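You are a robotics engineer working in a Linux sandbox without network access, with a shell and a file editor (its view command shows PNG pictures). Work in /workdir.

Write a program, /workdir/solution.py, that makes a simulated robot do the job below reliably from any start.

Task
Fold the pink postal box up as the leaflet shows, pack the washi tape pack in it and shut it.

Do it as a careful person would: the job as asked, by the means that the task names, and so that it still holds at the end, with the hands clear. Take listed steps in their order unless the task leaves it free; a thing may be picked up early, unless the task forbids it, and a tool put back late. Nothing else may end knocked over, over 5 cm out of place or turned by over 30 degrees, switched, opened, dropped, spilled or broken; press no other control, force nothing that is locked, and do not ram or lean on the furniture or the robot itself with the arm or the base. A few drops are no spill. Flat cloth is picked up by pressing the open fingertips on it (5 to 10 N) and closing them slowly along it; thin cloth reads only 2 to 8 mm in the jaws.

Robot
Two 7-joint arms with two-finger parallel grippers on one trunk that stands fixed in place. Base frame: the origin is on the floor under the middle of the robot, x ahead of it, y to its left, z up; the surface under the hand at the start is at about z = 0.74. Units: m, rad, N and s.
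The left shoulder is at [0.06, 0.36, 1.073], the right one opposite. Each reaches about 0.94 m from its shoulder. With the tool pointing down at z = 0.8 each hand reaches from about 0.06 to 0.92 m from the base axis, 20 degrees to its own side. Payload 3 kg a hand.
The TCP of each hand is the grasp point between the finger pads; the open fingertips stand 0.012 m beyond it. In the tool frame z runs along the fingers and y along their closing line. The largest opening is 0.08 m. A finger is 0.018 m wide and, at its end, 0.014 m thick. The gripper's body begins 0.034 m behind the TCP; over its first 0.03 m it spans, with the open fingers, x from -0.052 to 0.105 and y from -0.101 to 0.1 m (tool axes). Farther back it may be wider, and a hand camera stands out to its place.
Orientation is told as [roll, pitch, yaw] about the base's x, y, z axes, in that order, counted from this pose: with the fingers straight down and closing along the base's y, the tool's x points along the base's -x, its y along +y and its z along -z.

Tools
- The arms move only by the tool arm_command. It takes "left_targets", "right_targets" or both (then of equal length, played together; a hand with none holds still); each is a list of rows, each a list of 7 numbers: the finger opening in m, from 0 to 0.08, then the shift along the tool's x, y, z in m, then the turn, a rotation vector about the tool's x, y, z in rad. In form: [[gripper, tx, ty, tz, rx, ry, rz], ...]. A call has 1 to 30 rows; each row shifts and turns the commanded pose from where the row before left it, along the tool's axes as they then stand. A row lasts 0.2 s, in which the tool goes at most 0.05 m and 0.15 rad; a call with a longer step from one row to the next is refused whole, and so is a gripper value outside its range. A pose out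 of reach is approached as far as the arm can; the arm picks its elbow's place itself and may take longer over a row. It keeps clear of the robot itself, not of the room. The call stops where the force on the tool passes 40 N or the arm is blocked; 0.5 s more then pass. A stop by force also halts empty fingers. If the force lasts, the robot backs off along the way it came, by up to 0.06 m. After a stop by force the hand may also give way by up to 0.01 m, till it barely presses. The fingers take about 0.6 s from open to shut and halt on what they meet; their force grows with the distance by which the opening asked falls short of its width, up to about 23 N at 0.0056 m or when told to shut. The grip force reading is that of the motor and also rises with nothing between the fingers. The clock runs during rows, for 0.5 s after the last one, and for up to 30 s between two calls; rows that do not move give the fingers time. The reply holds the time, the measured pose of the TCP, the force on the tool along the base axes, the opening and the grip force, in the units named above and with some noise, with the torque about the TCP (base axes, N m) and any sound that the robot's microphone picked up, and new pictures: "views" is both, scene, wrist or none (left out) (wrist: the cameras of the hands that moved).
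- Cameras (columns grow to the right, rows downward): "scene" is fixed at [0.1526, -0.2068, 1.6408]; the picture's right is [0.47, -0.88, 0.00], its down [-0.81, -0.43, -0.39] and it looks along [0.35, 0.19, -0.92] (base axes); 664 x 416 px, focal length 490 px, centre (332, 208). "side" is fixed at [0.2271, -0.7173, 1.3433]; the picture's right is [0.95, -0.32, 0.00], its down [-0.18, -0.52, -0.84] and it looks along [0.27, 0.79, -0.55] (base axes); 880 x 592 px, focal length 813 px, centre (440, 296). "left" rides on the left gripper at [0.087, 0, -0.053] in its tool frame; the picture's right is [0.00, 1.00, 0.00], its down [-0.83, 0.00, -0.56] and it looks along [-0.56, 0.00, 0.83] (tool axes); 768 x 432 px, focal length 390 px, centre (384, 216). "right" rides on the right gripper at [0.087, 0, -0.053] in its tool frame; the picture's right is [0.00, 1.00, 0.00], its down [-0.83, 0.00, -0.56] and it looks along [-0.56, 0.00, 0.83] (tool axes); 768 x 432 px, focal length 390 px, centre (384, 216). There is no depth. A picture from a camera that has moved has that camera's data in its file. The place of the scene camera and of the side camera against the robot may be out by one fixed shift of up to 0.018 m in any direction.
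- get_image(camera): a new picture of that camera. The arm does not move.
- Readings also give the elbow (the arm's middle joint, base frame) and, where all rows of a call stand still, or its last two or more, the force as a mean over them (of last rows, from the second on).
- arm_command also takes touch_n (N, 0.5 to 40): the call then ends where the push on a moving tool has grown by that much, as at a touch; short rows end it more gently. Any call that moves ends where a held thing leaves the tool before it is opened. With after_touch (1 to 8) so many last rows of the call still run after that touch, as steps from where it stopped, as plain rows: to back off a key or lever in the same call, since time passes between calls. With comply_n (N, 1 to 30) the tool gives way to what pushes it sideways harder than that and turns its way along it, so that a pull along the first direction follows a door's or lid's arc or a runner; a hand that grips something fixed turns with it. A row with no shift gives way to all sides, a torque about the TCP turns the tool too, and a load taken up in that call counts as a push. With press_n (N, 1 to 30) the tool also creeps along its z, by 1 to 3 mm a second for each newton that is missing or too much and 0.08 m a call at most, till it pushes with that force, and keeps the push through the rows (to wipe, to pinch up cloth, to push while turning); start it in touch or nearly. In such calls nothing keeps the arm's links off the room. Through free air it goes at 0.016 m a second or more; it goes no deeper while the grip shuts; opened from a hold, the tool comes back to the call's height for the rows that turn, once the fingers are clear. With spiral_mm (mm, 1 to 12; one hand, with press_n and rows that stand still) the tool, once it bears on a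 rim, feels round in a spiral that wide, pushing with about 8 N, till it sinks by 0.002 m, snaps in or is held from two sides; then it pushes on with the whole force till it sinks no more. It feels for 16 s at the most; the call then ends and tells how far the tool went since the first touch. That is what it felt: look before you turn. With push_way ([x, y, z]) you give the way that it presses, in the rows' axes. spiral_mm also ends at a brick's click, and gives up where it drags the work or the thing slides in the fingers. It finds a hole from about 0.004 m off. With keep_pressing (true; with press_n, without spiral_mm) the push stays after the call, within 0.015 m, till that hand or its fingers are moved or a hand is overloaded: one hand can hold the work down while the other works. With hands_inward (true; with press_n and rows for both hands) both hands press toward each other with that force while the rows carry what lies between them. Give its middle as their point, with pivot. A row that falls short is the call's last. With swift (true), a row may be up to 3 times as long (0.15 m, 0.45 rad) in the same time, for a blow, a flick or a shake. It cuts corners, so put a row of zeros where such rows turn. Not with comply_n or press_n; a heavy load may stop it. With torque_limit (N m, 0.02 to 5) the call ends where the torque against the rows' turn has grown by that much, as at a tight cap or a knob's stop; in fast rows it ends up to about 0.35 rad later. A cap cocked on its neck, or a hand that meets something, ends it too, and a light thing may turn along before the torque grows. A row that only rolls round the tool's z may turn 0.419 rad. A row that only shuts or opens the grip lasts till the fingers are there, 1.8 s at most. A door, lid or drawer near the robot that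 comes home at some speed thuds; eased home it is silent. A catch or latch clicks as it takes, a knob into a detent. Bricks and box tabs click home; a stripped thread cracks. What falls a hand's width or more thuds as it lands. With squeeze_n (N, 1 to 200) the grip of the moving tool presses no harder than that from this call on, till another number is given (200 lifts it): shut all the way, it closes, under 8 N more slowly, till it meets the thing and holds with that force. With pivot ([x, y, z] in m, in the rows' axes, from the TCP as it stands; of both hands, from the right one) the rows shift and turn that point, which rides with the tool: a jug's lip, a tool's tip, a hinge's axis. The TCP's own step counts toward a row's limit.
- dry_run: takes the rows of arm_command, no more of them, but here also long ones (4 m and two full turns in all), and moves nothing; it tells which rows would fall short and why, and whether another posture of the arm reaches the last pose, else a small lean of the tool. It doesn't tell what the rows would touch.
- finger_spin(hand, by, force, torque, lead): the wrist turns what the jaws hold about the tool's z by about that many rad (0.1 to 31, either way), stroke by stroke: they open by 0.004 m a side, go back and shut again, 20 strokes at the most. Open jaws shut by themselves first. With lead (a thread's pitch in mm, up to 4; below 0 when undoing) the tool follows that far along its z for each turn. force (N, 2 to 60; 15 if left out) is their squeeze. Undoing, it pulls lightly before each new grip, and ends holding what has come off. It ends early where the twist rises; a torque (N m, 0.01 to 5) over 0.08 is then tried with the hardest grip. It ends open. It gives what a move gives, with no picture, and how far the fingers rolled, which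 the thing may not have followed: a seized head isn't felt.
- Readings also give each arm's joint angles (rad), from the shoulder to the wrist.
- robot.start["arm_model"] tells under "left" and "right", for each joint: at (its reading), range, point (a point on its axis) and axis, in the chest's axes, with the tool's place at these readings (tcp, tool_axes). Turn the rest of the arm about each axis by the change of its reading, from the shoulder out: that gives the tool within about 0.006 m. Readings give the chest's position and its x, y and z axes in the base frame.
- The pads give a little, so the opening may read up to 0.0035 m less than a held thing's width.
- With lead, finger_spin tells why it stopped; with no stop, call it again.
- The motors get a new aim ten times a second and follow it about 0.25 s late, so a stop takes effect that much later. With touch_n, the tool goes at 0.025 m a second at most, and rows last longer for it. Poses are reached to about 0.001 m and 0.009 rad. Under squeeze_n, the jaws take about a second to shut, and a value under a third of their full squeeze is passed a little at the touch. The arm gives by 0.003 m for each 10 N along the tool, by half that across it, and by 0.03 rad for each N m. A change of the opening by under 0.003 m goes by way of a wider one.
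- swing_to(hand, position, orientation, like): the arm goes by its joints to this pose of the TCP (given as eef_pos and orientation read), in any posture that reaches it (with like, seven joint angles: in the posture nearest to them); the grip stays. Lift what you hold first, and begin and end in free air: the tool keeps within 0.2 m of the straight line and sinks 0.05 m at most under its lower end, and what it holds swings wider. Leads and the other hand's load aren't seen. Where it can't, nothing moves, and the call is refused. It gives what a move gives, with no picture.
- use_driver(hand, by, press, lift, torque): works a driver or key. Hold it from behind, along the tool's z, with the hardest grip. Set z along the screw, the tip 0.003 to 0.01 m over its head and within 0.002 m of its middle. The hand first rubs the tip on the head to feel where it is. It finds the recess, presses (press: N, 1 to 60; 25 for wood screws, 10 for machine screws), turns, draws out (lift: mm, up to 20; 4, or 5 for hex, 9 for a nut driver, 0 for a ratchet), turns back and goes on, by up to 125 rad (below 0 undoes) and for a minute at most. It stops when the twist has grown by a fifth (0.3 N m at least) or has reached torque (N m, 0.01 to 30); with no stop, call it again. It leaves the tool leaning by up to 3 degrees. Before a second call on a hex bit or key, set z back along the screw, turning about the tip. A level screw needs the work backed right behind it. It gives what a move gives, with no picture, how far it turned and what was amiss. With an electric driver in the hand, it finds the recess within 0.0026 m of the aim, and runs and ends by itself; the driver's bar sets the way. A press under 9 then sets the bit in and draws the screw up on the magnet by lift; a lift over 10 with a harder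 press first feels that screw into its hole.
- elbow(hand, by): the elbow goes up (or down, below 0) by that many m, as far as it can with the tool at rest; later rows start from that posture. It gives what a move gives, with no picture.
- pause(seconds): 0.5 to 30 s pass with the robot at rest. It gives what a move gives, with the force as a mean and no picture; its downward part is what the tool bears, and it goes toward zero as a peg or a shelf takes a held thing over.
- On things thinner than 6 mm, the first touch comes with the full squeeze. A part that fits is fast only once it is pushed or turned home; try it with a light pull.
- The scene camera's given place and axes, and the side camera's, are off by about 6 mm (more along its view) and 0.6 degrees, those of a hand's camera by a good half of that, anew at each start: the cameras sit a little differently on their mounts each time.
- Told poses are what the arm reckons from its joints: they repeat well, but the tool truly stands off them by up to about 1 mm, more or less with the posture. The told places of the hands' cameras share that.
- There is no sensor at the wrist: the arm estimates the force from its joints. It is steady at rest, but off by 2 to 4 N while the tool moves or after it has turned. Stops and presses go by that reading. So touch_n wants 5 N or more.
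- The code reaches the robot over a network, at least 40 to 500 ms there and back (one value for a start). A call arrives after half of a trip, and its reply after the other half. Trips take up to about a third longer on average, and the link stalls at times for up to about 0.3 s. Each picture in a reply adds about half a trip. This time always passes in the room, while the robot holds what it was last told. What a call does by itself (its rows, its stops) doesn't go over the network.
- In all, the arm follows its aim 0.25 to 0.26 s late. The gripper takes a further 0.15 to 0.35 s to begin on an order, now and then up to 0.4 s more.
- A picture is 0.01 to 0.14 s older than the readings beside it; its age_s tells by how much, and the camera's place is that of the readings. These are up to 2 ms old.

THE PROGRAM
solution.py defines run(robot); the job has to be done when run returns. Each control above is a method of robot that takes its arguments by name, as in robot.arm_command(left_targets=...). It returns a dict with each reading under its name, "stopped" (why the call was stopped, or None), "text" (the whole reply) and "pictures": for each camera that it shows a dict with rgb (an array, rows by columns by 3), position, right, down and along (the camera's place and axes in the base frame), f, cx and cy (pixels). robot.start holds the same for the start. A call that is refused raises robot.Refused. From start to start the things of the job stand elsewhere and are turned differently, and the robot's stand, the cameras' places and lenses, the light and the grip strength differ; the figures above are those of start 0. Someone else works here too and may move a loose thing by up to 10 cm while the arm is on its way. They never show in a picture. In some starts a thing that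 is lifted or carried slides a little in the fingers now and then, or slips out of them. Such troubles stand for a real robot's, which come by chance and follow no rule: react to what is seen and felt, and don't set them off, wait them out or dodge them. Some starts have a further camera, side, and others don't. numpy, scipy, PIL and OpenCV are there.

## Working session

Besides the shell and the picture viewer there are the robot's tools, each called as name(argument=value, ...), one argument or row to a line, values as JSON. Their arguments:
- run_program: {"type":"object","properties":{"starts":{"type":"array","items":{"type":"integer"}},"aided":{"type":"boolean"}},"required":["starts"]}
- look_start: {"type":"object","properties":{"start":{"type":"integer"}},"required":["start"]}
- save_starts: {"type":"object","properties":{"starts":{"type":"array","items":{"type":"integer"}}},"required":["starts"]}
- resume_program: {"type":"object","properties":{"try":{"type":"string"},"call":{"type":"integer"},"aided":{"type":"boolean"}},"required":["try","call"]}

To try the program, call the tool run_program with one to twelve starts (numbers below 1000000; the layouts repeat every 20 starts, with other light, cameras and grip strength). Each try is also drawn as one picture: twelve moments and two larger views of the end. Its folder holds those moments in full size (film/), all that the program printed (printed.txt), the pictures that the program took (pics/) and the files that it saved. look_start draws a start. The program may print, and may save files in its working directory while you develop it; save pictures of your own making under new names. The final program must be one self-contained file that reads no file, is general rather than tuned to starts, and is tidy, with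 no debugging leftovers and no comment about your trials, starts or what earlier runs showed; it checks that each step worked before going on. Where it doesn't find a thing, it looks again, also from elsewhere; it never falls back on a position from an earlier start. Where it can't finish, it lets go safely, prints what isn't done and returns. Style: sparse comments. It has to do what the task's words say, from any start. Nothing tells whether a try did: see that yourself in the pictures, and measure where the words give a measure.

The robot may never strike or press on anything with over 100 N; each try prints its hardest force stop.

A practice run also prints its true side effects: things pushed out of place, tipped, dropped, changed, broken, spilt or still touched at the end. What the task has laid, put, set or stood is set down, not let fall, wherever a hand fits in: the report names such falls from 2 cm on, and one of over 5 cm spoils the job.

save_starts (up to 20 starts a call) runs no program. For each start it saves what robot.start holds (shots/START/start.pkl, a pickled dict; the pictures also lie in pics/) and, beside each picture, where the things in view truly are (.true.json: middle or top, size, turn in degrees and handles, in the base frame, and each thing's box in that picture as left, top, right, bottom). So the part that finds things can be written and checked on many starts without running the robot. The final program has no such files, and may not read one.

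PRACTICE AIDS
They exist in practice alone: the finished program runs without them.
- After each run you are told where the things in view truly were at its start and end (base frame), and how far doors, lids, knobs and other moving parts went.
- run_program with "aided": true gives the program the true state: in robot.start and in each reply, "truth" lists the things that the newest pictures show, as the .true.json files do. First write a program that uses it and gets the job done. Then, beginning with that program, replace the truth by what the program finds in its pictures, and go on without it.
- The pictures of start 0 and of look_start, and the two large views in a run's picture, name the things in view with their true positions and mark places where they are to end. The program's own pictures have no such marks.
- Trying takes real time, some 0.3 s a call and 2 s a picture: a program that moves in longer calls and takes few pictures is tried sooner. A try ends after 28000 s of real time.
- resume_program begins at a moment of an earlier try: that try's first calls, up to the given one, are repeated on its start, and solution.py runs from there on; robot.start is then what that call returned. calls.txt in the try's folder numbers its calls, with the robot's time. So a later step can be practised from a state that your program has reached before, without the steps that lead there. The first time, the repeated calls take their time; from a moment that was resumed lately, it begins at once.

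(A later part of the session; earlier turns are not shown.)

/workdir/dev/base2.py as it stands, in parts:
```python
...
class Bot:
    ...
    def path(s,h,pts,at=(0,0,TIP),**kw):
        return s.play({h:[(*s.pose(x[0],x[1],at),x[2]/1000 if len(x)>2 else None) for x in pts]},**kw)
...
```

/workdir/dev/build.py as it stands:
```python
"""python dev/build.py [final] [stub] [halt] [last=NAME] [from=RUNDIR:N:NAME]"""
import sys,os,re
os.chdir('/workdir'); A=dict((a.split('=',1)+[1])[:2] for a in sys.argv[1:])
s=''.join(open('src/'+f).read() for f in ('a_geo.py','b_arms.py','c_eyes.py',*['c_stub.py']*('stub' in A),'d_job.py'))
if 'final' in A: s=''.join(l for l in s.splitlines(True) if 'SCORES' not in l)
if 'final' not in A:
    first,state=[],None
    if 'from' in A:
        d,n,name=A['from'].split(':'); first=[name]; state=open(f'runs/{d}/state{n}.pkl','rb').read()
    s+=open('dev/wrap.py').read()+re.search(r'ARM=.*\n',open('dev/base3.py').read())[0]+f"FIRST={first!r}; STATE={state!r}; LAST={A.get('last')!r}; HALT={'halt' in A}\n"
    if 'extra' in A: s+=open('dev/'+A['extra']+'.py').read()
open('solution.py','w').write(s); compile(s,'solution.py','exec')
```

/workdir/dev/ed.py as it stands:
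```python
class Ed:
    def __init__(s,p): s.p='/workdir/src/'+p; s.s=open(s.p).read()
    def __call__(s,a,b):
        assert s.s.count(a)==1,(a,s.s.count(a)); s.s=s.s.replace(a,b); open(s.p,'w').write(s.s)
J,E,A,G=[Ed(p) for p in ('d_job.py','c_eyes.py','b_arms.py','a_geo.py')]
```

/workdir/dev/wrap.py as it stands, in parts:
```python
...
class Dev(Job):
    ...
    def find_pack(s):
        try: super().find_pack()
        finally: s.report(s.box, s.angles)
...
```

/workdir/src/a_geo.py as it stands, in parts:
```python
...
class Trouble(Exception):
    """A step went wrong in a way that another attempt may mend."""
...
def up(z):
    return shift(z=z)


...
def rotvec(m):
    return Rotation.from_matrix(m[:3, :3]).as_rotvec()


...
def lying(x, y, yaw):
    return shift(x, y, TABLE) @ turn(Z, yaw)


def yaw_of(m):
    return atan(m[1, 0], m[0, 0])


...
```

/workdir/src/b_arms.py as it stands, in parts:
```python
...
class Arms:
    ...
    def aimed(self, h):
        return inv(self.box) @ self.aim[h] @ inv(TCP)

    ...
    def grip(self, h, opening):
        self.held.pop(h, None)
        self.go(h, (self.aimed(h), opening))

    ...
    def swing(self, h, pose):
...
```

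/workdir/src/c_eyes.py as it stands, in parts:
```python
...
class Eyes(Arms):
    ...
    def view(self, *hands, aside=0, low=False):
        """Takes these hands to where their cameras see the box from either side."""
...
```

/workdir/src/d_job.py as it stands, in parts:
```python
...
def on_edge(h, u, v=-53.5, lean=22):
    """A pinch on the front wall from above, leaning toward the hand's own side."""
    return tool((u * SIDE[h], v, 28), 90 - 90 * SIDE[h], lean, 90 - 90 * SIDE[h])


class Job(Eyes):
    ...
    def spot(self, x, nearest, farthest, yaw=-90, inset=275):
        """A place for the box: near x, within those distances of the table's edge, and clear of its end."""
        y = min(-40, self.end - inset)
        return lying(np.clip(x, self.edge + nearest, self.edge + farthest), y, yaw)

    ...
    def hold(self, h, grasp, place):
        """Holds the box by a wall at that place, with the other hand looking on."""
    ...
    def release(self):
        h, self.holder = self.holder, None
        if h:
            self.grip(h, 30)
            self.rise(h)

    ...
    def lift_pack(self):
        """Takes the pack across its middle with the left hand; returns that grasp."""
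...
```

```bash
cd /workdir && grep -A26 "STEP packing" runs/079_start58/log.txt | cut -c1-200; for s in 43 48 51; do echo == $s; grep -B4 "^TROUBLE\|SAID slid" runs/079_start$s/log.txt | cut -c1-220; grep SAID runs/079_start$s/log.txt | cut -c1-100; done
```

```text
STEP packing the washi tape 307 {'box': [632.5, -91.6, -53.6], 'edge': 526, 'end': 180, 'holder': 'right', 'locked': {'right', 'left'}}
  309 PACK 1.15
  310:543 release+3 r[53 -54 28] e[0.6 -0.3 0.7] F[2 1 -1] g29.9 |[0 -1 1] -0/0
  311:545 rise+3 r[52 -55 158] e[0.2 -0.4 0.5] F[1 2 -2] g29.9 |[0 -1 1] -0/0
  312:547 view+11 swing_to |[0 -1 1] -0/0
  313:548 lift_pack+5 l[-184 31 235] e[-0.1 0.2 -0.1] F[-1 2 2] g74.9 |[0 -1 1] -0/0
  314:551 lift_pack+7 swing_to |[0 -1 1] -0/0
  316 PACK 0.85
  317:554 lift_pack+11 l[-77 266 19] e[0.9 1.0 9.1] F[-4 -2 16] g75.0 |[1 -11 9] 1/9
  318:555 lift_pack+12 l[-75 265 20] e[2.7 -0.1 1.1] F[4 2 17] g0.0 |[1 -13 1] 1/0
TROUBLE the left hand has missed its grip
SAID packing the washi tape: the left hand has missed its grip
  320:557 withdraw+17 l[-78 264 60] e[-2.5 -0.8 -10.5] F[-1 0 1] g0.0 |[1 -13 1] 1/0
  321:559 rise+3 l[-78 264 200] e[-0.2 -0.3 -0.3] F[0 1 1] g0.0 |[1 -13 1] 1/0
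  322:560 withdraw+14 r[185 30 235] e[0.1 -0.2 0.1] F[3 1 0] g41.9 |[1 -13 1] 1/0
  323:563 view+11 swing_to |[1 -13 1] 1/0
  326 LOOK 0.94 moved[1.3 -11.2 0.3] ERR[0.2 1.5 -0.3]
SAID packing the washi tape: not done yet
  328 PACK 1.14
  329:566 lift_pack+5 l[-186 42 235] e[-0.2 0.1 -0.3] F[0 1 2] g75.0 |[0 -1 1] 0/0
  330:568 lift_pack+7 swing_to |[0 -1 1] 0/0
  332 PACK 0.86
  333:571 lift_pack+11 l[-115 249 10] e[0.7 0.5 0.2] F[-1 -1 1] g75.0 |[2 -3 13] 0/13
  334:572 lift_pack+12 l[-115 249 10] e[0.0 0.5 0.0] F[-1 0 1] g43.3 |[2 -3 13] 0/13
  337:576 pack_tape+9 l[-200 0 24] e[-0.4 0.8 0.0] F[0 1 2] g43.3 |[-129 -231 -668] -37/137 !!heard: thud
  339 PACK 0.53
  339 LOOK 0.04 moved[-51.6 37.9 -0.8] ERR[-98.7 260.9 35.9]
== 43
  52:94 feel+7 r[-157 68 4] e[-0.1 -0.4 0.1] F[-1 0 -1] g0.0 |[-2 -1 1] -0/0
  53:96 slide+38 l[154.3 -67.9 -1.0] e[-0.3 0.3 -0.6] F[1 0 1] g0.0 r[-153.0 64.6 0.6] e[0.0 0.4 -0.3] F[1 0 0] g0.0 |[-2 -1 1] -0/0
  54:98 slide+38 l[147.0 -48.4 0.3] e[0.3 -0.1 0.4] F[1 0 -1] g0.0 r[-174.8 42.7 0.4] e[-0.5 0.2 -0.7] F[0 1 1] g0.0 |[-13 0 1] 7/0
  55:100 slide+38 l[137.5 -29.0 0.3] e[1.8 -2.0 0.9] F[0 1 0] g0.0 r[-193.1 25.8 1.3] e[2.3 2.5 0.1] F[0 0 -1] g0.0 |[-30 2 1] 14/0 !!stopped in row 6 (left hand): the force on the tool passed its limit at 40 N (the read
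SAID sliding the blank: stopped in row 6 (left hand): the force on the tool passed its limit at 40 N (the readings are from after the stop); the commanded pose is now the meas
SAID sliding the blank: stopped in row 6 (left hand): the force on the tool passed its limit at 40 N
== 48
== 51
  25 PACK 1.05
  26:51 lift_pack+11 l[-175 246 10] e[0.9 0.1 0.1] F[-1 2 2] g75.1 |[0 0 1] -0/0
  27:53 lift_pack+12 l[-175 247 10] e[-0.5 0.5 -0.4] F[-1 2 1] g43.2 |[0 0 1] -0/0
  30:58 clear_pack+8 l[-92 377 24] e[-9.8 -15.1 0.7] F[-1 1 -1] g0.0 |[0 0 1] -0/0 !!stopped in row 17 (left hand): the held thing left the tool; the commanded pose is now the measured one
TROUBLE the left hand has lost its grip
SAID moving the pack aside: the left hand has lost its grip
SAID moving the pack aside: not done yet
```

View /workdir/runs/079_start58/film.png

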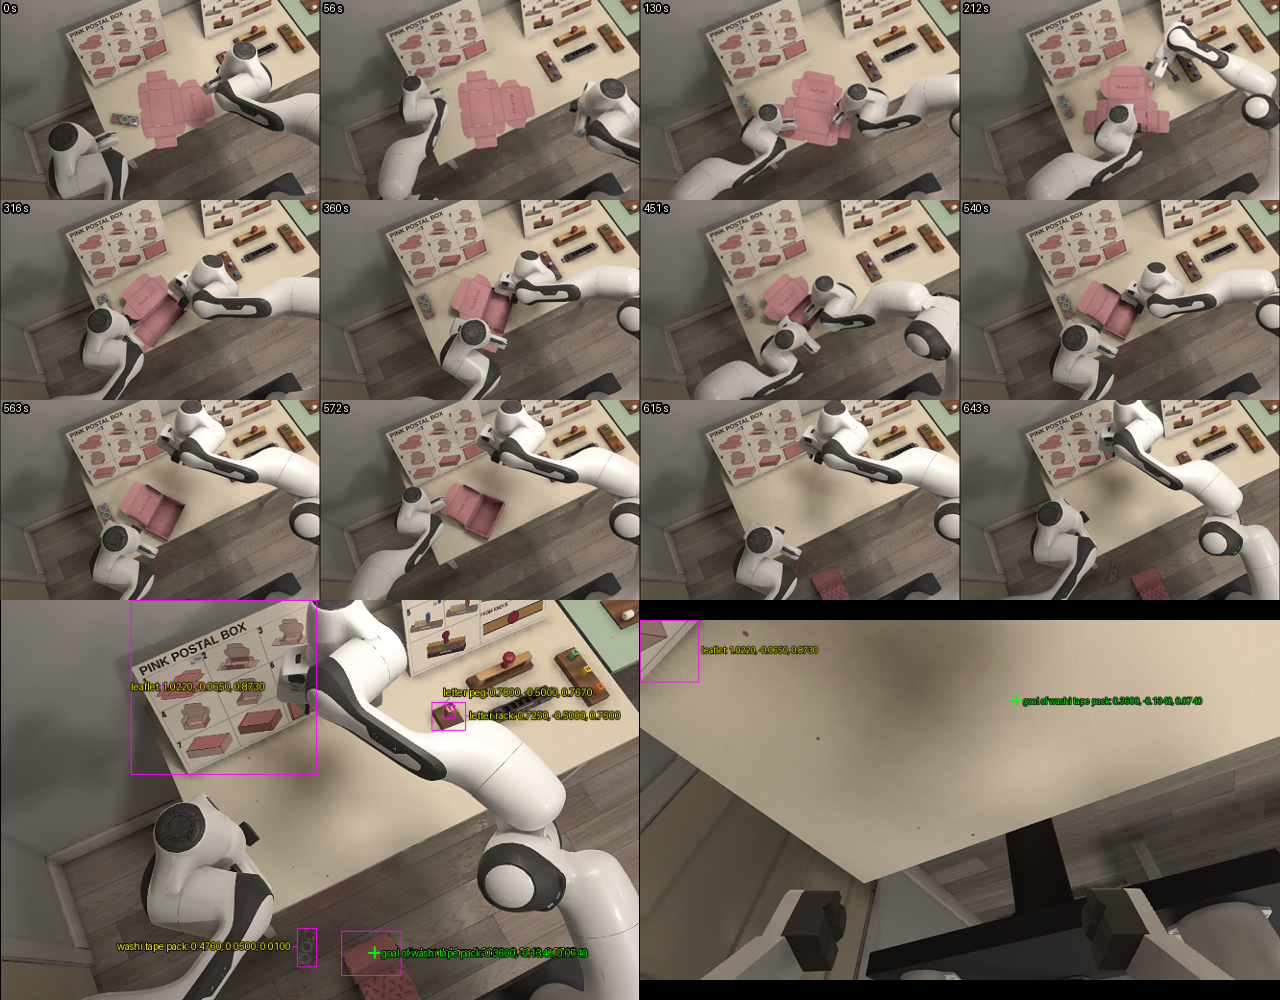

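```bash
cd /workdir && grep -B8 -A1 "slide.*limit" runs/079_start43/log.txt | cut -c1-170;  grep -B3 -A2 "limit" runs/079_start48/log.txt | cut -c1-200; grep -h "limit" runs/07[5-9]*/log.txt | awk '{print $2}' | sort | uniq -c
```

```text
  47 LOOK 0.93 moved[1.2 0.1 0.2] ERR[1.9 1.3 0.4]
  48:85 slide+30 l[159.4 -71.7 3.6] e[0.8 0.5 -0.4] F[-1 0 1] g0.0 r[-156 68 4] e[0.5 -0.3 0.3] F[1 0 -1] g0.0 |[-2 -1 1] -0/0
  49:88 feel+5 l[158.8 -71.8 -1.5] e[-0.1 0.1 0.2] F[1 0 0] g0.0 |[-2 -1 1] -0/0
  50:89 feel+7 l[159.0 -71.8 3.6] e[0.0 0.1 -0.2] F[0 0 -2] g0.0 |[-2 -1 1] -0/0
  51:93 feel+5 r[-156.7 68.1 0.3] e[0.0 0.0 1.6] F[-1 0 0] g0.0 |[-2 -1 1] -0/0 !!stopped in row 14 (right hand): the force on the tool changed by as much as was asked; t
  52:94 feel+7 r[-157 68 4] e[-0.1 -0.4 0.1] F[-1 0 -1] g0.0 |[-2 -1 1] -0/0
  53:96 slide+38 l[154.3 -67.9 -1.0] e[-0.3 0.3 -0.6] F[1 0 1] g0.0 r[-153.0 64.6 0.6] e[0.0 0.4 -0.3] F[1 0 0] g0.0 |[-2 -1 1] -0/0
  54:98 slide+38 l[147.0 -48.4 0.3] e[0.3 -0.1 0.4] F[1 0 -1] g0.0 r[-174.8 42.7 0.4] e[-0.5 0.2 -0.7] F[0 1 1] g0.0 |[-13 0 1] 7/0
  55:100 slide+38 l[137.5 -29.0 0.3] e[1.8 -2.0 0.9] F[0 1 0] g0.0 r[-193.1 25.8 1.3] e[2.3 2.5 0.1] F[0 0 -1] g0.0 |[-30 2 1] 14/0 !!stopped in row 6 (left hand): the fo
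SAID sliding the blank: stopped in row 6 (left hand): the force on the tool passed its limit at 40 N (the readings are from after the stop); the commanded pose is now the
  44:68 hover+3 swing_to |[0 -1 1] -1/0
  47 LOOK 0.98 moved[0.1 -0.1 -0.2] ERR[-0.4 1.1 0.5]
  48:71 slide+30 l[-158.7 -71.3 3.3] e[-0.4 -0.2 -0.7] F[-2 -2 1] g0.0 r[155 73 5] e[-1.0 -0.2 -0.3] F[1 0 0] g0.0 |[0 -1 1] -0/0
  49:74 feel+5 l[-158.6 -71.4 0.5] e[0.0 0.0 2.4] F[0 1 0] g14.0 |[4 1 1] 1/0 !!stopped in row 10 (left hand): the force on the tool passed its limit at 40 N (the readings are from after the
  50:74 feel+7 l[-158.4 -71.6 3.3] e[0.2 -0.2 -0.3] F[-1 0 -1] g0.0 |[4 1 1] 1/0
  51:78 feel+5 r[156.1 73.5 0.8] e[0.6 0.1 1.3] F[0 1 4] g0.0 |[4 1 1] 1/0
--
  72:114 hover+3 swing_to |[0 -1 1] -1/0
  75 LOOK 0.98 moved[0.6 0.1 -0.2] ERR[0.9 1.1 0.4]
  76:117 slide+30 l[-158.7 -70.7 3.7] e[-0.7 -0.6 -0.3] F[0 0 0] g0.0 r[158 71 5] e[0.1 0.2 0.5] F[0 1 1] g0.0 |[-1 -1 1] -0/0
  77:120 feel+5 l[-158.5 -70.8 0.1] e[-0.1 -0.3 1.8] F[0 0 1] g0.0 |[-1 -1 1] -0/0 !!stopped in row 12 (left hand): the force on the tool passed its limit at 40 N (the readings are from after the
  78:121 feel+7 l[-158.8 -70.6 3.5] e[-0.4 -0.1 -0.3] F[-1 1 -1] g0.0 |[-1 -1 1] -0/0
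  79:124 feel+5 r[158.5 71.1 0.3] e[0.1 0.0 1.2] F[0 -1 -1] g0.0 |[-1 -1 1] -0/0 !!stopped in row 14 (right hand): the force on the tool changed by as much as was asked; the commanded pose now 
      3 feel+5
      1 fold_front+20
      3 folding
      1 lift_pack+11
      1 lift_pack+12
      1 slide+38
      1 sliding
      3 stopped
```

```bash
cd /workdir && python - <<'EOF'
import sys; sys.path.insert(0,'dev')
from ed import *
J("""        self.find_pack()
        x, y = self.box[:2, 3]
        if y > self.pack[1, 3] - 205:
            self.hold(R, on_edge(R, 55), lying(x, self.pack[1, 3] - 230, -90))
        self.release()
        self.view(R)
        grasp = self.lift_pack()
""","""        self.find_pack()
        place = self.spot(430, 105, 190, -90, max(275, self.end - self.pack[1, 3] + 225))
        if self.holder or not near(self.box, place, 25):
            self.hold(R, on_edge(R, 55), place)
        self.release()
        self.view(R)
        grasp = self.lift_pack()
""")
J("""        self.grip(L, 75)
        for _ in range(4):
            self.swing(L, up(150) @ grasp())
            self.find_pack()
            if norm((self.aimed(L) - grasp())[:2, 3]) < 15:
                break
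""","""        self.grip(L, 75)
        self.swing(L, up(150) @ grasp())
        before = self.pack
        self.find_pack()
        if norm((self.pack - before)[:3, 3]) > 15 or norm((self.aimed(L) - grasp())[:2, 3]) > 40:
            raise Trouble('the pack has moved')
""")
J("""        if norm(way[:3, 3]) > 12 or abs(yaw_of(way)) > 4:
            grasp""","""        if not near(self.box, place, 12):
            grasp""")
G("""def tool(p,""","""def near(a, b, distance, angle=4):
    return norm((a - b)[:3, 3]) < distance and np.degrees(norm(rotvec(inv(a) @ b))) < angle


def tool(p,""")
E("""        way = inv(self.aimed(h)) @ pose
        if norm(way[:3, 3]) > 30 or norm(rotvec(way)) > .2:
""","""        if not near(self.aimed(h), pose, 30, 12):
""")
E("""        near = np.abs(np.arange(len(fall))[:, None] - best) < 5
        weights = np.clip(fall, 1e-3, 1) ** 4 * near
""","""        weights = np.clip(fall, 1e-3, 1) ** 4 * (np.abs(np.arange(len(fall))[:, None] - best) < 5)
""")
EOF
python dev/build.py
```

```text
(no output)
```

run_program(
  starts=[78,45,57,54,41,50],
  aided=true,
)

```text
start 78: the program ran to its end; ended at 736 s after 411 calls; force stops 1, the hardest at 40 N; side effects: none; picture: runs/080_start78/film.png
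truly, at the start (base frame, m): pink postal box middle [0.684, -0.105, 0.741], turned 162.0 degrees; washi tape pack middle [0.702, 0.075, 0.75], turned -124.0 degrees; pink postal box inside top [0.683, -0.109, 0.742], turned 162.0 degrees; pink postal box right lid wing middle [0.54, -0.222, 0.741], turned to 0.0 degrees (shut 90.0, open 0.0); pink postal box tuck flap middle [0.613, -0.321, 0.741], turned to -0.0 degrees (shut 90.0, open 0.0); pink postal box lid middle [0.636, -0.251, 0.741], turned to -0.0 degrees (shut 90.0, open 0.0); pink postal box right back ear middle [0.554, -0.142, 0.741], turned to 0.0 degrees (shut 90.0, open 0.0); pink postal box back wall middle [0.66, -0.179, 0.741], turned to -0.0 degrees (shut 90.0, open 0.0); pink postal box left lid wing middle [0.731, -0.284, 0.741], turned to 0.0 degrees (shut 90.0, open 0.0); letter peg middle [0.67, -0.5, 0.767], turned -90.0 degrees; pink postal box right outer wall middle [0.574, -0.069, 0.741], turned to -0.0 degrees (shut 90.0, open 0.0); pink postal box right wall top middle [0.549, -0.061, 0.741], turned to -0.0 degrees (shut 90.0, open 0.0); pink postal box right inner wall middle [0.525, -0.053, 0.741], turned to -0.0 degrees (shut 90.0, open 0.0); letter peg middle [0.725, -0.5, 0.767], turned -90.0 degrees; pink postal box right front ear middle [0.601, 0.002, 0.741], turned to -0.0 degrees (shut 90.0, open 0.0); pink postal box left back ear middle [0.766, -0.211, 0.741], turned to 0.0 degrees (shut 90.0, open 0.0)
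truly, at the end (base frame, m): pink postal box middle [0.632, -0.042, 0.741], turned -43.0 degrees; washi tape pack middle [0.633, -0.042, 0.752], turned -43.0 degrees; pink postal box inside top [0.635, -0.039, 0.742], turned -43.0 degrees; pink postal box right wall top middle [0.698, -0.102, 0.789], turned to 87.8 degrees (shut 90.0, open 0.0); pink postal box right outer wall middle [0.699, -0.103, 0.765], turned to 89.4 degrees (shut 90.0, open 0.0); pink postal box right lid wing middle [0.691, -0.097, 0.771], turned to 94.7 degrees (shut 90.0, open 0.0); pink postal box right inner wall middle [0.696, -0.1, 0.766], turned to 92.0 degrees (shut 90.0, open 0.0); pink postal box right front ear middle [0.677, -0.124, 0.764], turned to 89.5 degrees (shut 90.0, open 0.0); pink postal box left wall top middle [0.567, 0.019, 0.789], turned to 86.7 degrees (shut 90.0, open 0.0); pink postal box left outer wall middle [0.565, 0.02, 0.765], turned to 89.4 degrees (shut 90.0, open 0.0); pink postal box left back ear middle [0.588, 0.041, 0.764], turned to 89.5 degrees (shut 90.0, open 0.0); pink postal box left lid wing middle [0.573, 0.013, 0.772], turned to 95.8 degrees (shut 90.0, open 0.0); pink postal box left inner wall middle [0.569, 0.017, 0.766], turned to 92.4 degrees (shut 90.0, open 0.0); pink postal box left front ear middle [0.546, -0.004, 0.764], turned to 89.5 degrees (shut 90.0, open 0.0); pink postal box lid middle [0.633, -0.04, 0.789], turned to 90.7 degrees (shut 90.0, open 0.0); pink postal box tuck flap middle [0.598, -0.079, 0.768], turned to 88.6 degrees (shut 90.0, open 0.0)
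truly, parts that move: pink postal box right lid wing turns from 90 (shut) to 0 (open) degrees: 0 at the start, -1.4 to 162.6 on the way, 94.7 at the end; pink postal box tuck flap turns from 90 (shut) to 0 (open) degrees: -0 at the start, -0 to 127.8 on the way, 88.6 at the end; pink postal box lid turns from 90 (shut) to 0 (open) degrees: -0 at the start, -110.8 to 90.7 on the way, 90.7 at the end; pink postal box right back ear turns from 90 (shut) to 0 (open) degrees: 0 at the start, -33 to 149.4 on the way, 89.5 at the end; pink postal box back wall turns from 90 (shut) to 0 (open) degrees: -0 at the start, -0 to 153.7 on the way, 89.3 at the end; pink postal box left lid wing turns from 90 (shut) to 0 (open) degrees: 0 at the start, -0.3 to 163.9 on the way, 95.8 at the end; pink postal box right outer wall turns from 90 (shut) to 0 (open) degrees: -0 at the start, -1 to 90.5 on the way, 89.4 at the end; pink postal box right wall top turns from 90 (shut) to 0 (open) degrees: -0 at the start, -1.7 to 89.7 on the way, 87.8 at the end

start 45: the program ran to its end; ended at 698 s after 384 calls; force stops 1, the hardest at 40 N; side effects: none; picture: runs/080_start45/film.png
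truly, at the start (base frame, m): pink postal box middle [0.348, -0.098, 0.741], turned -78.0 degrees; washi tape pack middle [0.541, 0.052, 0.751], turned -25.0 degrees; pink postal box inside top [0.352, -0.097, 0.742], turned -78.0 degrees; pink postal box left lid wing middle [0.479, 0.033, 0.741], turned to -0.0 degrees (shut 90.0, open 0.0); pink postal box left back ear middle [0.398, 0.027, 0.741], turned to 0.0 degrees (shut 90.0, open 0.0); pink postal box lid middle [0.498, -0.065, 0.741], turned to -0.0 degrees (shut 90.0, open 0.0); pink postal box tuck flap middle [0.57, -0.049, 0.741], turned to -0.0 degrees (shut 90.0, open 0.0); pink postal box right inner wall middle [0.384, -0.261, 0.741], turned to -0.0 degrees (shut 90.0, open 0.0); pink postal box right back ear middle [0.446, -0.19, 0.741], turned to -0.0 degrees (shut 90.0, open 0.0); pink postal box back wall middle [0.424, -0.081, 0.741], turned to 0.0 degrees (shut 90.0, open 0.0); pink postal box left wall top middle [0.318, 0.04, 0.741], turned to -0.0 degrees (shut 90.0, open 0.0); pink postal box left outer wall middle [0.323, 0.014, 0.741], turned to 0.0 degrees (shut 90.0, open 0.0); pink postal box left inner wall middle [0.312, 0.065, 0.741], turned to -0.0 degrees (shut 90.0, open 0.0); pink postal box right wall top middle [0.378, -0.236, 0.741], turned to -0.0 degrees (shut 90.0, open 0.0); pink postal box right lid wing middle [0.522, -0.162, 0.741], turned to 0.0 degrees (shut 90.0, open 0.0); pink postal box right outer wall middle [0.373, -0.21, 0.741], turned to -0.0 degrees (shut 90.0, open 0.0)
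truly, at the end (base frame, m): pink postal box middle [0.359, -0.08, 0.741], turned -73.0 degrees; washi tape pack middle [0.361, -0.081, 0.752], turned -73.0 degrees; pink postal box inside top [0.363, -0.079, 0.742], turned -73.0 degrees; pink postal box left wall top middle [0.333, 0.005, 0.789], turned to 86.5 degrees (shut 90.0, open 0.0); pink postal box left back ear middle [0.362, 0.014, 0.764], turned to 89.5 degrees (shut 90.0, open 0.0); pink postal box right wall top middle [0.386, -0.165, 0.789], turned to 88.4 degrees (shut 90.0, open 0.0); pink postal box left outer wall middle [0.332, 0.007, 0.765], turned to 89.4 degrees (shut 90.0, open 0.0); pink postal box left lid wing middle [0.335, -0.003, 0.771], turned to 94.9 degrees (shut 90.0, open 0.0); pink postal box left inner wall middle [0.334, 0.002, 0.766], turned to 92.6 degrees (shut 90.0, open 0.0); pink postal box right outer wall middle [0.386, -0.167, 0.765], turned to 89.5 degrees (shut 90.0, open 0.0); pink postal box right inner wall middle [0.385, -0.162, 0.766], turned to 91.9 degrees (shut 90.0, open 0.0); pink postal box right back ear middle [0.415, -0.156, 0.764], turned to 89.5 degrees (shut 90.0, open 0.0); pink postal box right lid wing middle [0.383, -0.157, 0.771], turned to 96.4 degrees (shut 90.0, open 0.0); pink postal box right front ear middle [0.357, -0.174, 0.764], turned to 89.5 degrees (shut 90.0, open 0.0); pink postal box left front ear middle [0.304, -0.004, 0.764], turned to 89.5 degrees (shut 90.0, open 0.0); pink postal box lid middle [0.361, -0.08, 0.789], turned to 90.9 degrees (shut 90.0, open 0.0)
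truly, parts that move: pink postal box left lid wing turns from 90 (shut) to 0 (open) degrees: -0 at the start, -0.2 to 161.8 on the way, 94.9 at the end; pink postal box left back ear turns from 90 (shut) to 0 (open) degrees: 0 at the start, -36.1 to 150.6 on the way, 89.5 at the end; pink postal box lid turns from 90 (shut) to 0 (open) degrees: -0 at the start, -111.7 to 91 on the way, 90.9 at the end; pink postal box tuck flap turns from 90 (shut) to 0 (open) degrees: -0 at the start, -0 to 133 on the way, 88.5 at the end; pink postal box right inner wall turns from 90 (shut) to 0 (open) degrees: -0 at the start, -0 to 105.8 on the way, 91.9 at the end; pink postal box right back ear turns from 90 (shut) to 0 (open) degrees: -0 at the start, -36.1 to 149.3 on the way, 89.5 at the end; pink postal box back wall turns from 90 (shut) to 0 (open) degrees: 0 at the start, -0.1 to 154.3 on the way, 89.6 at the end; pink postal box left wall top turns from 90 (shut) to 0 (open) degrees: -0 at the start, -0 to 88.5 on the way, 86.5 at the end

start 57: the program ran to its end; ended at 739 s after 403 calls; force stops 1, the hardest at 40 N; side effects: none; picture: runs/080_start57/film.png
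truly, at the start (base frame, m): pink postal box middle [0.433, -0.08, 0.741], turned -55.0 degrees; washi tape pack middle [0.494, 0.127, 0.752], turned -3.0 degrees; pink postal box inside top [0.436, -0.078, 0.742], turned -55.0 degrees; pink postal box left lid wing middle [0.503, 0.091, 0.741], turned to -0.0 degrees (shut 90.0, open 0.0); pink postal box tuck flap middle [0.619, 0.05, 0.741], turned to 0.0 degrees (shut 90.0, open 0.0); pink postal box left back ear middle [0.431, 0.054, 0.741], turned to 0.0 degrees (shut 90.0, open 0.0); pink postal box lid middle [0.559, 0.008, 0.741], turned to -0.0 degrees (shut 90.0, open 0.0); pink postal box right inner wall middle [0.529, -0.217, 0.741], turned to 0.0 degrees (shut 90.0, open 0.0); pink postal box right wall top middle [0.514, -0.196, 0.741], turned to 0.0 degrees (shut 90.0, open 0.0); letter peg middle [0.53, -0.5, 0.767], turned -90.0 degrees; pink postal box right outer wall middle [0.499, -0.174, 0.741], turned to -0.0 degrees (shut 90.0, open 0.0); pink postal box right front ear middle [0.435, -0.215, 0.741], turned to -0.0 degrees (shut 90.0, open 0.0); letter peg middle [0.475, -0.5, 0.767], turned -90.0 degrees; pink postal box back wall middle [0.496, -0.036, 0.741], turned to -0.0 degrees (shut 90.0, open 0.0); pink postal box left inner wall middle [0.337, 0.056, 0.741], turned to 0.0 degrees (shut 90.0, open 0.0); pink postal box right back ear middle [0.559, -0.128, 0.741], turned to 0.0 degrees (shut 90.0, open 0.0)
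truly, at the end (base frame, m): pink postal box middle [0.404, -0.039, 0.741], turned -76.0 degrees; washi tape pack middle [0.402, -0.038, 0.752], turned 105.0 degrees; pink postal box inside top [0.408, -0.038, 0.742], turned -76.0 degrees; pink postal box left wall top middle [0.382, 0.047, 0.789], turned to 86.3 degrees (shut 90.0, open 0.0); pink postal box right wall top middle [0.426, -0.124, 0.789], turned to 89.9 degrees (shut 90.0, open 0.0); pink postal box left back ear middle [0.412, 0.055, 0.764], turned to 89.4 degrees (shut 90.0, open 0.0); pink postal box left outer wall middle [0.381, 0.05, 0.765], turned to 89.4 degrees (shut 90.0, open 0.0); pink postal box left lid wing middle [0.384, 0.04, 0.772], turned to 95.5 degrees (shut 90.0, open 0.0); pink postal box left inner wall middle [0.382, 0.045, 0.766], turned to 92.8 degrees (shut 90.0, open 0.0); pink postal box right outer wall middle [0.427, -0.127, 0.765], turned to 89.5 degrees (shut 90.0, open 0.0); pink postal box right back ear middle [0.456, -0.117, 0.764], turned to 89.5 degrees (shut 90.0, open 0.0); pink postal box right lid wing middle [0.424, -0.117, 0.772], turned to 95.7 degrees (shut 90.0, open 0.0); pink postal box right inner wall middle [0.425, -0.122, 0.765], turned to 90.3 degrees (shut 90.0, open 0.0); pink postal box left front ear middle [0.352, 0.04, 0.764], turned to 89.5 degrees (shut 90.0, open 0.0); pink postal box right front ear middle [0.396, -0.132, 0.764], turned to 89.5 degrees (shut 90.0, open 0.0); pink postal box lid middle [0.406, -0.038, 0.789], turned to 91.0 degrees (shut 90.0, open 0.0)
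truly, parts that move: pink postal box left lid wing turns from 90 (shut) to 0 (open) degrees: -0 at the start, -0 to 163.1 on the way, 95.5 at the end; pink postal box tuck flap turns from 90 (shut) to 0 (open) degrees: 0 at the start, 0 to 127.8 on the way, 88.2 at the end; pink postal box left back ear turns from 90 (shut) to 0 (open) degrees: 0 at the start, -37.7 to 152 on the way, 89.4 at the end; pink postal box lid turns from 90 (shut) to 0 (open) degrees: -0 at the start, -112.1 to 91.1 on the way, 91 at the end; pink postal box right inner wall turns from 90 (shut) to 0 (open) degrees: 0 at the start, 0 to 106.8 on the way, 90.3 at the end; pink postal box right wall top turns from 90 (shut) to 0 (open) degrees: 0 at the start, 0 to 94.6 on the way, 89.9 at the end; pink postal box right outer wall turns from 90 (shut) to 0 (open) degrees: -0 at the start, -0 to 90.5 on the way, 89.5 at the end; pink postal box right front ear turns from 90 (shut) to 0 (open) degrees: -0 at the start, -16.6 to 153.5 on the way, 89.5 at the end

start 54: the program ran to its end; ended at 788 s after 412 calls; force stops 1, the hardest at 40 N; side effects: none; picture: runs/080_start54/film.png
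truly, at the start (base frame, m): pink postal box middle [0.446, 0.014, 0.741], turned -112.0 degrees; washi tape pack middle [0.532, 0.226, 0.75], turned -5.0 degrees; pink postal box inside top [0.45, 0.012, 0.742], turned -112.0 degrees; leaflet middle [0.835, -0.003, 0.873], turned -88.0 degrees; pink postal box tuck flap middle [0.656, -0.072, 0.741], turned to -0.0 degrees (shut 90.0, open 0.0); pink postal box lid middle [0.588, -0.044, 0.741], turned to -0.0 degrees (shut 90.0, open 0.0); pink postal box right lid wing middle [0.553, -0.138, 0.741], turned to 0.0 degrees (shut 90.0, open 0.0); pink postal box left lid wing middle [0.628, 0.047, 0.741], turned to 0.0 degrees (shut 90.0, open 0.0); pink postal box back wall middle [0.518, -0.016, 0.741], turned to -0.0 degrees (shut 90.0, open 0.0); pink postal box left inner wall middle [0.509, 0.168, 0.741], turned to 0.0 degrees (shut 90.0, open 0.0); pink postal box right back ear middle [0.474, -0.118, 0.741], turned to 0.0 degrees (shut 90.0, open 0.0); pink postal box left wall top middle [0.499, 0.144, 0.741], turned to 0.0 degrees (shut 90.0, open 0.0); pink postal box left front ear middle [0.418, 0.145, 0.741], turned to -0.0 degrees (shut 90.0, open 0.0); pink postal box left outer wall middle [0.489, 0.12, 0.741], turned to 0.0 degrees (shut 90.0, open 0.0); pink postal box left back ear middle [0.558, 0.088, 0.741], turned to 0.0 degrees (shut 90.0, open 0.0); letter peg middle [0.58, -0.4, 0.767], turned -90.0 degrees
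truly, at the end (base frame, m): pink postal box middle [0.434, -0.039, 0.741], turned -76.0 degrees; washi tape pack middle [0.435, -0.039, 0.752], turned -76.0 degrees; pink postal box inside top [0.438, -0.038, 0.742], turned -76.0 degrees; pink postal box left wall top middle [0.413, 0.047, 0.789], turned to 86.9 degrees (shut 90.0, open 0.0); pink postal box right wall top middle [0.455, -0.125, 0.789], turned to 89.2 degrees (shut 90.0, open 0.0); pink postal box left outer wall middle [0.412, 0.05, 0.765], turned to 89.4 degrees (shut 90.0, open 0.0); pink postal box right outer wall middle [0.455, -0.127, 0.765], turned to 89.5 degrees (shut 90.0, open 0.0); pink postal box left lid wing middle [0.415, 0.04, 0.771], turned to 95.8 degrees (shut 90.0, open 0.0); pink postal box right inner wall middle [0.454, -0.123, 0.766], turned to 91.0 degrees (shut 90.0, open 0.0); pink postal box right lid wing middle [0.453, -0.117, 0.771], turned to 95.7 degrees (shut 90.0, open 0.0); letter peg middle [0.525, -0.4, 0.767], turned -90.0 degrees; letter peg middle [0.47, -0.4, 0.767], turned -90.0 degrees; pink postal box lid middle [0.437, -0.038, 0.789], turned to 92.3 degrees (shut 90.0, open 0.0); letter rack middle [0.525, -0.4, 0.75], turned -90.0 degrees; letter peg middle [0.58, -0.4, 0.767], turned -90.0 degrees; pink postal box back wall middle [0.487, -0.026, 0.765], turned to 87.8 degrees (shut 90.0, open 0.0)
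truly, parts that move: pink postal box tuck flap turns from 90 (shut) to 0 (open) degrees: -0 at the start, -0 to 130.3 on the way, 86.8 at the end; pink postal box lid turns from 90 (shut) to 0 (open) degrees: -0 at the start, -110 to 92.3 on the way, 92.3 at the end; pink postal box right lid wing turns from 90 (shut) to 0 (open) degrees: 0 at the start, -0.2 to 163 on the way, 95.7 at the end; pink postal box left lid wing turns from 90 (shut) to 0 (open) degrees: 0 at the start, -0.2 to 163.9 on the way, 95.8 at the end; pink postal box back wall turns from 90 (shut) to 0 (open) degrees: -0 at the start, -0 to 153.1 on the way, 87.8 at the end; pink postal box left inner wall turns from 90 (shut) to 0 (open) degrees: 0 at the start, 0 to 110.8 on the way, 92.3 at the end; pink postal box right back ear turns from 90 (shut) to 0 (open) degrees: 0 at the start, -30.3 to 150 on the way, 89.4 at the end; pink postal box left wall top turns from 90 (shut) to 0 (open) degrees: 0 at the start, 0 to 89.1 on the way, 86.9 at the end

start 41: the program ran to its end; ended at 413 s after 251 calls; force stops 4, the hardest at 51 N; side effects: none; picture: runs/080_start41/film.png
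truly, at the start (base frame, m): pink postal box middle [0.486, -0.123, 0.741], turned -97.0 degrees; washi tape pack middle [0.45, 0.088, 0.751], turned 9.0 degrees; pink postal box inside top [0.49, -0.124, 0.742], turned -97.0 degrees; pink postal box left inner wall middle [0.506, 0.043, 0.741], turned to -0.0 degrees (shut 90.0, open 0.0); pink postal box left wall top middle [0.503, 0.017, 0.741], turned to -0.0 degrees (shut 90.0, open 0.0); pink postal box right lid wing middle [0.629, -0.241, 0.741], turned to 0.0 degrees (shut 90.0, open 0.0); pink postal box right back ear middle [0.548, -0.243, 0.741], turned to 0.0 degrees (shut 90.0, open 0.0); pink postal box left outer wall middle [0.499, -0.009, 0.741], turned to -0.0 degrees (shut 90.0, open 0.0); pink postal box right inner wall middle [0.466, -0.289, 0.741], turned to 0.0 degrees (shut 90.0, open 0.0); pink postal box left back ear middle [0.574, -0.021, 0.741], turned to 0.0 degrees (shut 90.0, open 0.0); pink postal box right wall top middle [0.469, -0.264, 0.741], turned to 0.0 degrees (shut 90.0, open 0.0); pink postal box right outer wall middle [0.472, -0.237, 0.741], turned to -0.0 degrees (shut 90.0, open 0.0); letter peg middle [0.58, -0.55, 0.767], turned -90.0 degrees; pink postal box left front ear middle [0.424, -0.004, 0.741], turned to -0.0 degrees (shut 90.0, open 0.0); letter peg middle [0.525, -0.55, 0.767], turned -90.0 degrees; pink postal box left lid wing middle [0.653, -0.042, 0.741], turned to 0.0 degrees (shut 90.0, open 0.0)
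truly, at the end (base frame, m): pink postal box middle [0.415, -0.147, 0.741], turned -91.0 degrees; washi tape pack middle [0.664, 0.078, 0.75], turned 0.0 degrees; pink postal box inside top [0.419, -0.147, 0.742], turned -91.0 degrees; pink postal box right lid wing middle [0.534, -0.25, 0.805], turned to 8.9 degrees (shut 90.0, open 0.0); pink postal box left lid wing middle [0.54, -0.05, 0.803], turned to 0.1 degrees (shut 90.0, open 0.0); pink postal box right inner wall middle [0.411, -0.314, 0.742], turned to 0.0 degrees (shut 90.0, open 0.0); pink postal box left inner wall middle [0.418, 0.02, 0.742], turned to -0.0 degrees (shut 90.0, open 0.0); pink postal box right front ear middle [0.357, -0.258, 0.763], turned to -0.5 degrees (shut 90.0, open 0.0); pink postal box right wall top middle [0.412, -0.288, 0.741], turned to -0.0 degrees (shut 90.0, open 0.0); pink postal box left front ear middle [0.362, -0.035, 0.763], turned to -0.5 degrees (shut 90.0, open 0.0); pink postal box left wall top middle [0.418, -0.006, 0.741], turned to -0.0 degrees (shut 90.0, open 0.0); pink postal box tuck flap middle [0.569, -0.151, 0.867], turned to 0.0 degrees (shut 90.0, open 0.0); pink postal box right back ear middle [0.487, -0.26, 0.748], turned to 1.1 degrees (shut 90.0, open 0.0); pink postal box left back ear middle [0.492, -0.037, 0.747], turned to 0.2 degrees (shut 90.0, open 0.0); pink postal box right outer wall middle [0.412, -0.262, 0.741], turned to 0.4 degrees (shut 90.0, open 0.0); pink postal box left outer wall middle [0.417, -0.032, 0.741], turned to 0.4 degrees (shut 90.0, open 0.0)
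truly, parts that move: pink postal box left inner wall turns from 90 (shut) to 0 (open) degrees: -0 at the start, -0 to -0 on the way, -0 at the end; pink postal box left wall top turns from 90 (shut) to 0 (open) degrees: -0 at the start, -0 to -0 on the way, -0 at the end; pink postal box right lid wing turns from 90 (shut) to 0 (open) degrees: 0 at the start, 0 to 22.8 on the way, 8.9 at the end; pink postal box right back ear turns from 90 (shut) to 0 (open) degrees: 0 at the start, 0 to 2.1 on the way, 1.1 at the end; pink postal box left outer wall turns from 90 (shut) to 0 (open) degrees: -0 at the start, -0 to 0.6 on the way, 0.4 at the end; pink postal box right inner wall turns from 90 (shut) to 0 (open) degrees: 0 at the start, 0 to 0 on the way, 0 at the end; pink postal box left back ear turns from 90 (shut) to 0 (open) degrees: 0 at the start, 0 to 0.2 on the way, 0.2 at the end; pink postal box right wall top turns from 90 (shut) to 0 (open) degrees: 0 at the start, 0 to 0 on the way, -0 at the end

start 50: the program ran to its end; ended at 728 s after 387 calls; force stops 1, the hardest at 40 N; side effects: none; picture: runs/080_start50/film.png
truly, at the start (base frame, m): pink postal box middle [0.424, -0.123, 0.741], turned -102.0 degrees; washi tape pack middle [0.556, 0.122, 0.75], turned -12.0 degrees; pink postal box inside top [0.428, -0.124, 0.742], turned -102.0 degrees; pink postal box right back ear middle [0.474, -0.248, 0.741], turned to 0.0 degrees (shut 90.0, open 0.0); pink postal box right lid wing middle [0.555, -0.254, 0.741], turned to 0.0 degrees (shut 90.0, open 0.0); pink postal box right wall top middle [0.394, -0.261, 0.741], turned to 0.0 degrees (shut 90.0, open 0.0); pink postal box right outer wall middle [0.399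, -0.235, 0.741], turned to 0.0 degrees (shut 90.0, open 0.0); pink postal box right inner wall middle [0.388, -0.286, 0.741], turned to 0.0 degrees (shut 90.0, open 0.0); pink postal box back wall middle [0.5, -0.139, 0.741], turned to -0.0 degrees (shut 90.0, open 0.0); pink postal box lid middle [0.574, -0.156, 0.741], turned to -0.0 degrees (shut 90.0, open 0.0); pink postal box left inner wall middle [0.459, 0.04, 0.741], turned to 0.0 degrees (shut 90.0, open 0.0); pink postal box left wall top middle [0.454, 0.015, 0.741], turned to 0.0 degrees (shut 90.0, open 0.0); pink postal box right front ear middle [0.326, -0.216, 0.741], turned to -0.0 degrees (shut 90.0, open 0.0); pink postal box left outer wall middle [0.448, -0.011, 0.741], turned to 0.0 degrees (shut 90.0, open 0.0); pink postal box left back ear middle [0.522, -0.03, 0.741], turned to 0.0 degrees (shut 90.0, open 0.0); pink postal box tuck flap middle [0.646, -0.171, 0.741], turned to -0.0 degrees (shut 90.0, open 0.0)
truly, at the end (base frame, m): pink postal box middle [0.437, -0.039, 0.741], turned -75.0 degrees; washi tape pack middle [0.438, -0.043, 0.752], turned -75.0 degrees; pink postal box inside top [0.44, -0.038, 0.742], turned -75.0 degrees; pink postal box left wall top middle [0.414, 0.046, 0.789], turned to 86.5 degrees (shut 90.0, open 0.0); pink postal box right wall top middle [0.46, -0.125, 0.789], turned to 88.7 degrees (shut 90.0, open 0.0); pink postal box left outer wall middle [0.413, 0.048, 0.765], turned to 89.4 degrees (shut 90.0, open 0.0); pink postal box right outer wall middle [0.46, -0.127, 0.765], turned to 89.5 degrees (shut 90.0, open 0.0); pink postal box left lid wing middle [0.416, 0.039, 0.771], turned to 93.9 degrees (shut 90.0, open 0.0); pink postal box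 left back ear middle [0.444, 0.054, 0.764], turned to 89.5 degrees (shut 90.0, open 0.0); pink postal box left inner wall middle [0.414, 0.044, 0.766], turned to 92.7 degrees (shut 90.0, open 0.0); pink postal box right back ear middle [0.489, -0.117, 0.764], turned to 89.5 degrees (shut 90.0, open 0.0); pink postal box right lid wing middle [0.457, -0.118, 0.771], turned to 94.3 degrees (shut 90.0, open 0.0); pink postal box right inner wall middle [0.459, -0.123, 0.766], turned to 91.2 degrees (shut 90.0, open 0.0); pink postal box left front ear middle [0.384, 0.038, 0.764], turned to 89.5 degrees (shut 90.0, open 0.0); pink postal box right front ear middle [0.43, -0.133, 0.764], turned to 89.5 degrees (shut 90.0, open 0.0); pink postal box lid middle [0.439, -0.039, 0.789], turned to 91.2 degrees (shut 90.0, open 0.0)
truly, parts that move: pink postal box right back ear turns from 90 (shut) to 0 (open) degrees: 0 at the start, -27.6 to 147.7 on the way, 89.5 at the end; pink postal box right lid wing turns from 90 (shut) to 0 (open) degrees: 0 at the start, -1.3 to 161.8 on the way, 94.3 at the end; pink postal box right wall top turns from 90 (shut) to 0 (open) degrees: 0 at the start, 0 to 91.1 on the way, 88.7 at the end; pink postal box right outer wall turns from 90 (shut) to 0 (open) degrees: 0 at the start, 0 to 90.5 on the way, 89.5 at the end; pink postal box right inner wall turns from 90 (shut) to 0 (open) degrees: 0 at the start, 0 to 104.9 on the way, 91.2 at the end; pink postal box back wall turns from 90 (shut) to 0 (open) degrees: -0 at the start, -0 to 152.5 on the way, 88.8 at the end; pink postal box lid turns from 90 (shut) to 0 (open) degrees: -0 at the start, -109.7 to 91.2 on the way, 91.2 at the end; pink postal box left inner wall turns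 from 90 (shut) to 0 (open) degrees: 0 at the start, 0 to 113 on the way, 92.7 at the end
```

```bash
cd /workdir && grep -A34 "STEP folding the back wall" runs/080_start41/log.txt | cut -c1-210; grep SAID runs/080_start41/log.txt | cut -c1-120; for s in 78 45 57 54 50; do echo == $s; grep "^ .*limit" runs/080_start$s/log.txt | cut -c1-160; grep SAID runs/080_start$s/log.txt | cut -c1-100; done
```

```text
STEP folding the back wall 122 {'box': [411.9, -143.4, -90.8], 'edge': 324, 'end': 131, 'holder': None, 'locked': set()}
  123:203 hover+3 swing_to |[1 0 1] -0/0
  126 LOOK 1.00 moved[0.4 -0.1 0.1] ERR[-0.2 -0.2 0.2]
  127:207 hold+6 l[18 -54 27] e[0.1 -0.2 -0.6] F[2 1 4] g40.0 |[0 0 1] -0/0
  128:208 hold+7 l[18 -54 28] e[0.1 -0.1 0.0] F[2 0 3] g1.7 |[0 0 1] -0/0 front=90
  130 LOOK 0.98 moved[-0.1 0.0 0.0] front=89 ERR[-0.3 -0.2 0.3]
  131:213 fold_back+22 swing_to |[1 0 1] -0/0
  132:214 fold_back+23 l[18 -49 138] e[-0.4 -0.1 0.4] F[1 1 3] g1.2 r[112 156 80] e[-0.9 0.2 0.6] F[-2 0 0] g69.9 |[0 -5 80] -0/20 front=81
  133:216 fold_back+25 r[80 156 32] e[-0.3 0.1 0.1] F[0 1 -1] g70.2 |[-1 -6 80] 1/19
  134:220 fold_back+27 l[19 -54 48] e[0.7 -0.1 0.3] F[1 0 3] g1.2 r[101 132 131] e[-0.2 -0.4 -0.3] F[-3 0 0] g69.9 |[1 -4 29] -0/24 back=2 front=113
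  135:222 fold_back+30 r[101 148 104] e[-0.7 -0.5 -0.1] F[-3 0 2] g4.9 |[1 -4 28] -0/23
  136:223 fold_back+31 r[101 148 104] e[-0.6 -0.5 0.0] F[-3 0 1] g1.7 |[1 -4 29] -0/24
  137:226 pleat+8 l[20 -54 40] e[1.5 5.0 13.2] F[1 0 5] g1.4 r[103 93 110] e[1.2 37.4 47.1] F[-2 3 2] g1.7 |[2 0 1] -0/0 back=69 front=89 !!stopped in row 14 (left hand): the force on the tool passed its limit 
TROUBLE stopped in row 14 (left hand): the force on the tool passed its limit at 40 N (the readings are from after the stop); the commanded pose is now the me
SAID folding the back wall: stopped in row 14 (left hand): the force on the tool passed its limit at 40 N (the readings are from after the stop); the commanded pose is now the
  139:228 withdraw+14 r[103 93 111] e[-0.5 -0.7 0.1] F[-2 2 2] g13.9 |[2 1 4] -0/3 lid=10 back=57
  140:229 withdraw+17 r[125 108 153] e[0.2 -1.2 0.0] F[-4 2 0] g13.6 |[2 3 1] -0/0 lid=3 back=26 front=86
  141:231 rise+3 r[125 109 199] e[-0.3 -0.1 -0.8] F[-3 2 1] g13.6 |[2 3 1] -0/0
  142:232 withdraw+8 l[20 -52 40] e[2.0 1.5 12.1] F[-1 1 28] g1.4 |[2 2 1] -0/0 front=89
  143:233 release+3 l[20 -52 40] e[1.8 1.7 12.0] F[0 2 4] g30.4 |[2 3 1] -0/0 front=86
  144:235 rise+3 l[17 -54 158] e[-1.0 -0.1 -0.4] F[1 1 3] g30.4 |[2 3 1] -0/0
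  145:238 view+11 swing_to |[2 3 1] -0/0
  146:243 view+11 swing_to |[2 3 1] -0/0
  149 LOOK 0.98 moved[0.7 3.1 0.0] front=85 back=26 ERR[-1.6 -0.1 0.2]
SAID folding the back wall: not done yet
  150:248 hover+3 swing_to |[2 0 1] -0/0
  153 LOOK 0.98 moved[0.7 -0.1 0.0] ERR[-0.9 -0.2 0.2]
  154:252 hold+6 l[17 -53 28] e[-1.0 0.3 -0.3] F[0 2 2] g40.3 |[1 0 1] -0/0
  155:253 hold+7 l[17 -53 28] e[-0.2 -0.1 0.2] F[1 2 4] g1.7 |[1 1 1] -0/0 front=90
  157 LOOK 0.95 moved[0.1 1.2 -0.5] front=89 ERR[-0.8 0.0 -0.3]
  158:258 fold_back+22 swing_to |[1 0 1] 0/0
  159:259 fold_back+23 l[17 -50 138] e[-0.3 -0.8 0.5] F[0 1 3] g1.7 r[112 157 79] e[-0.3 0.6 0.0] F[-2 0 -1] g69.9 |[0 -14 77] 0/41 front=60
  160:262 fold_back+25 r[81 156 32] e[0.5 -0.1 -0.7] F[-1 0 -1] g70.2 |[-1 -14 77] 1/41 rw=2 back=30
  161:265 fold_back+27 l[18 -54 48] e[0.1 0.2 0.0] F[1 0 4] g1.7 r[101 131 131] e[0.3 -0.4 0.2] F[-3 1 1] g69.9 |[1 0 21] 0/0 back=36 front=90
  162:267 fold_back+30 r[102 150 103] e[-0.1 0.5 -0.2] F[-4 1 1] g4.9 |[1 -1 20] 0/1 rw=4 lid=1 back=40
SAID folding the front wall: stopped in row 7 (right hand): the force on the tool passed its limit at 40 N (the readings
SAID folding the front wall: not done yet
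SAID folding the front wall: stopped in row 12 (right hand): the force on the tool passed its limit at 40 N (the reading
SAID folding the back wall: stopped in row 14 (left hand): the force on the tool passed its limit at 40 N (the readings 
SAID folding the back wall: not done yet
SAID folding the back wall: stopped in row 21 (right hand): the force on the tool passed its limit at 51 N (the readings
SAID folding the back wall: not done yet
SAID folding the back wall: the right hand has missed its grip
SAID folding the back wall: not done yet
SAID folding the back wall: the right hand has missed its grip
SAID folding the back wall: not done yet
SAID folding the back wall: the right hand has missed its grip
SAID folding the back wall: not done yet
== 78
  109:179 fold_front+20 l[-40.2 -103.1 -8.3] e[-0.2 -3.7 -13.9] F[-1 -5 -1] g30.0 |[0 4 1] -0/0 !!stopped in row 8 (right hand): the force on the tool passed it
SAID folding the front wall: stopped in row 8 (right hand): the force on the tool passed its limit a
SAID folding the front wall: not done yet
== 45
  49:82 feel+5 l[-157.9 -71.5 0.2] e[0.7 0.2 1.7] F[-1 2 0] g6.9 |[1 -1 1] 1/0 !!stopped in row 12 (left hand): the force on the tool passed its limit at 40 N (
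== 57
  92:151 feel+5 l[-157.7 -69.8 -0.1] e[-0.1 0.2 1.9] F[0 0 -1] g14.0 |[2 0 1] 1/0 !!stopped in row 11 (left hand): the force on the tool passed its limit at 40 
== 54
  318:620 lift_pack+11 l[-226 -3 20] e[-0.8 1.0 10.0] F[-1 -3 2] g75.0 |[0 -1 1] -0/0 !!stopped in row 6 (left hand): the force on the tool passed its limit at 
SAID packing the washi tape: the pack isn't held by its middle
SAID packing the washi tape: not done yet
SAID packing the washi tape: stopped in row 6 (left hand): the force on the tool passed its limit at
SAID packing the washi tape: not done yet
== 50
  51:85 feel+5 r[158.6 71.8 0.0] e[0.0 -0.4 1.9] F[0 0 -1] g14.0 |[-4 -1 1] -0/0 !!stopped in row 12 (right hand): the force on the tool passed its limit at 40 
```

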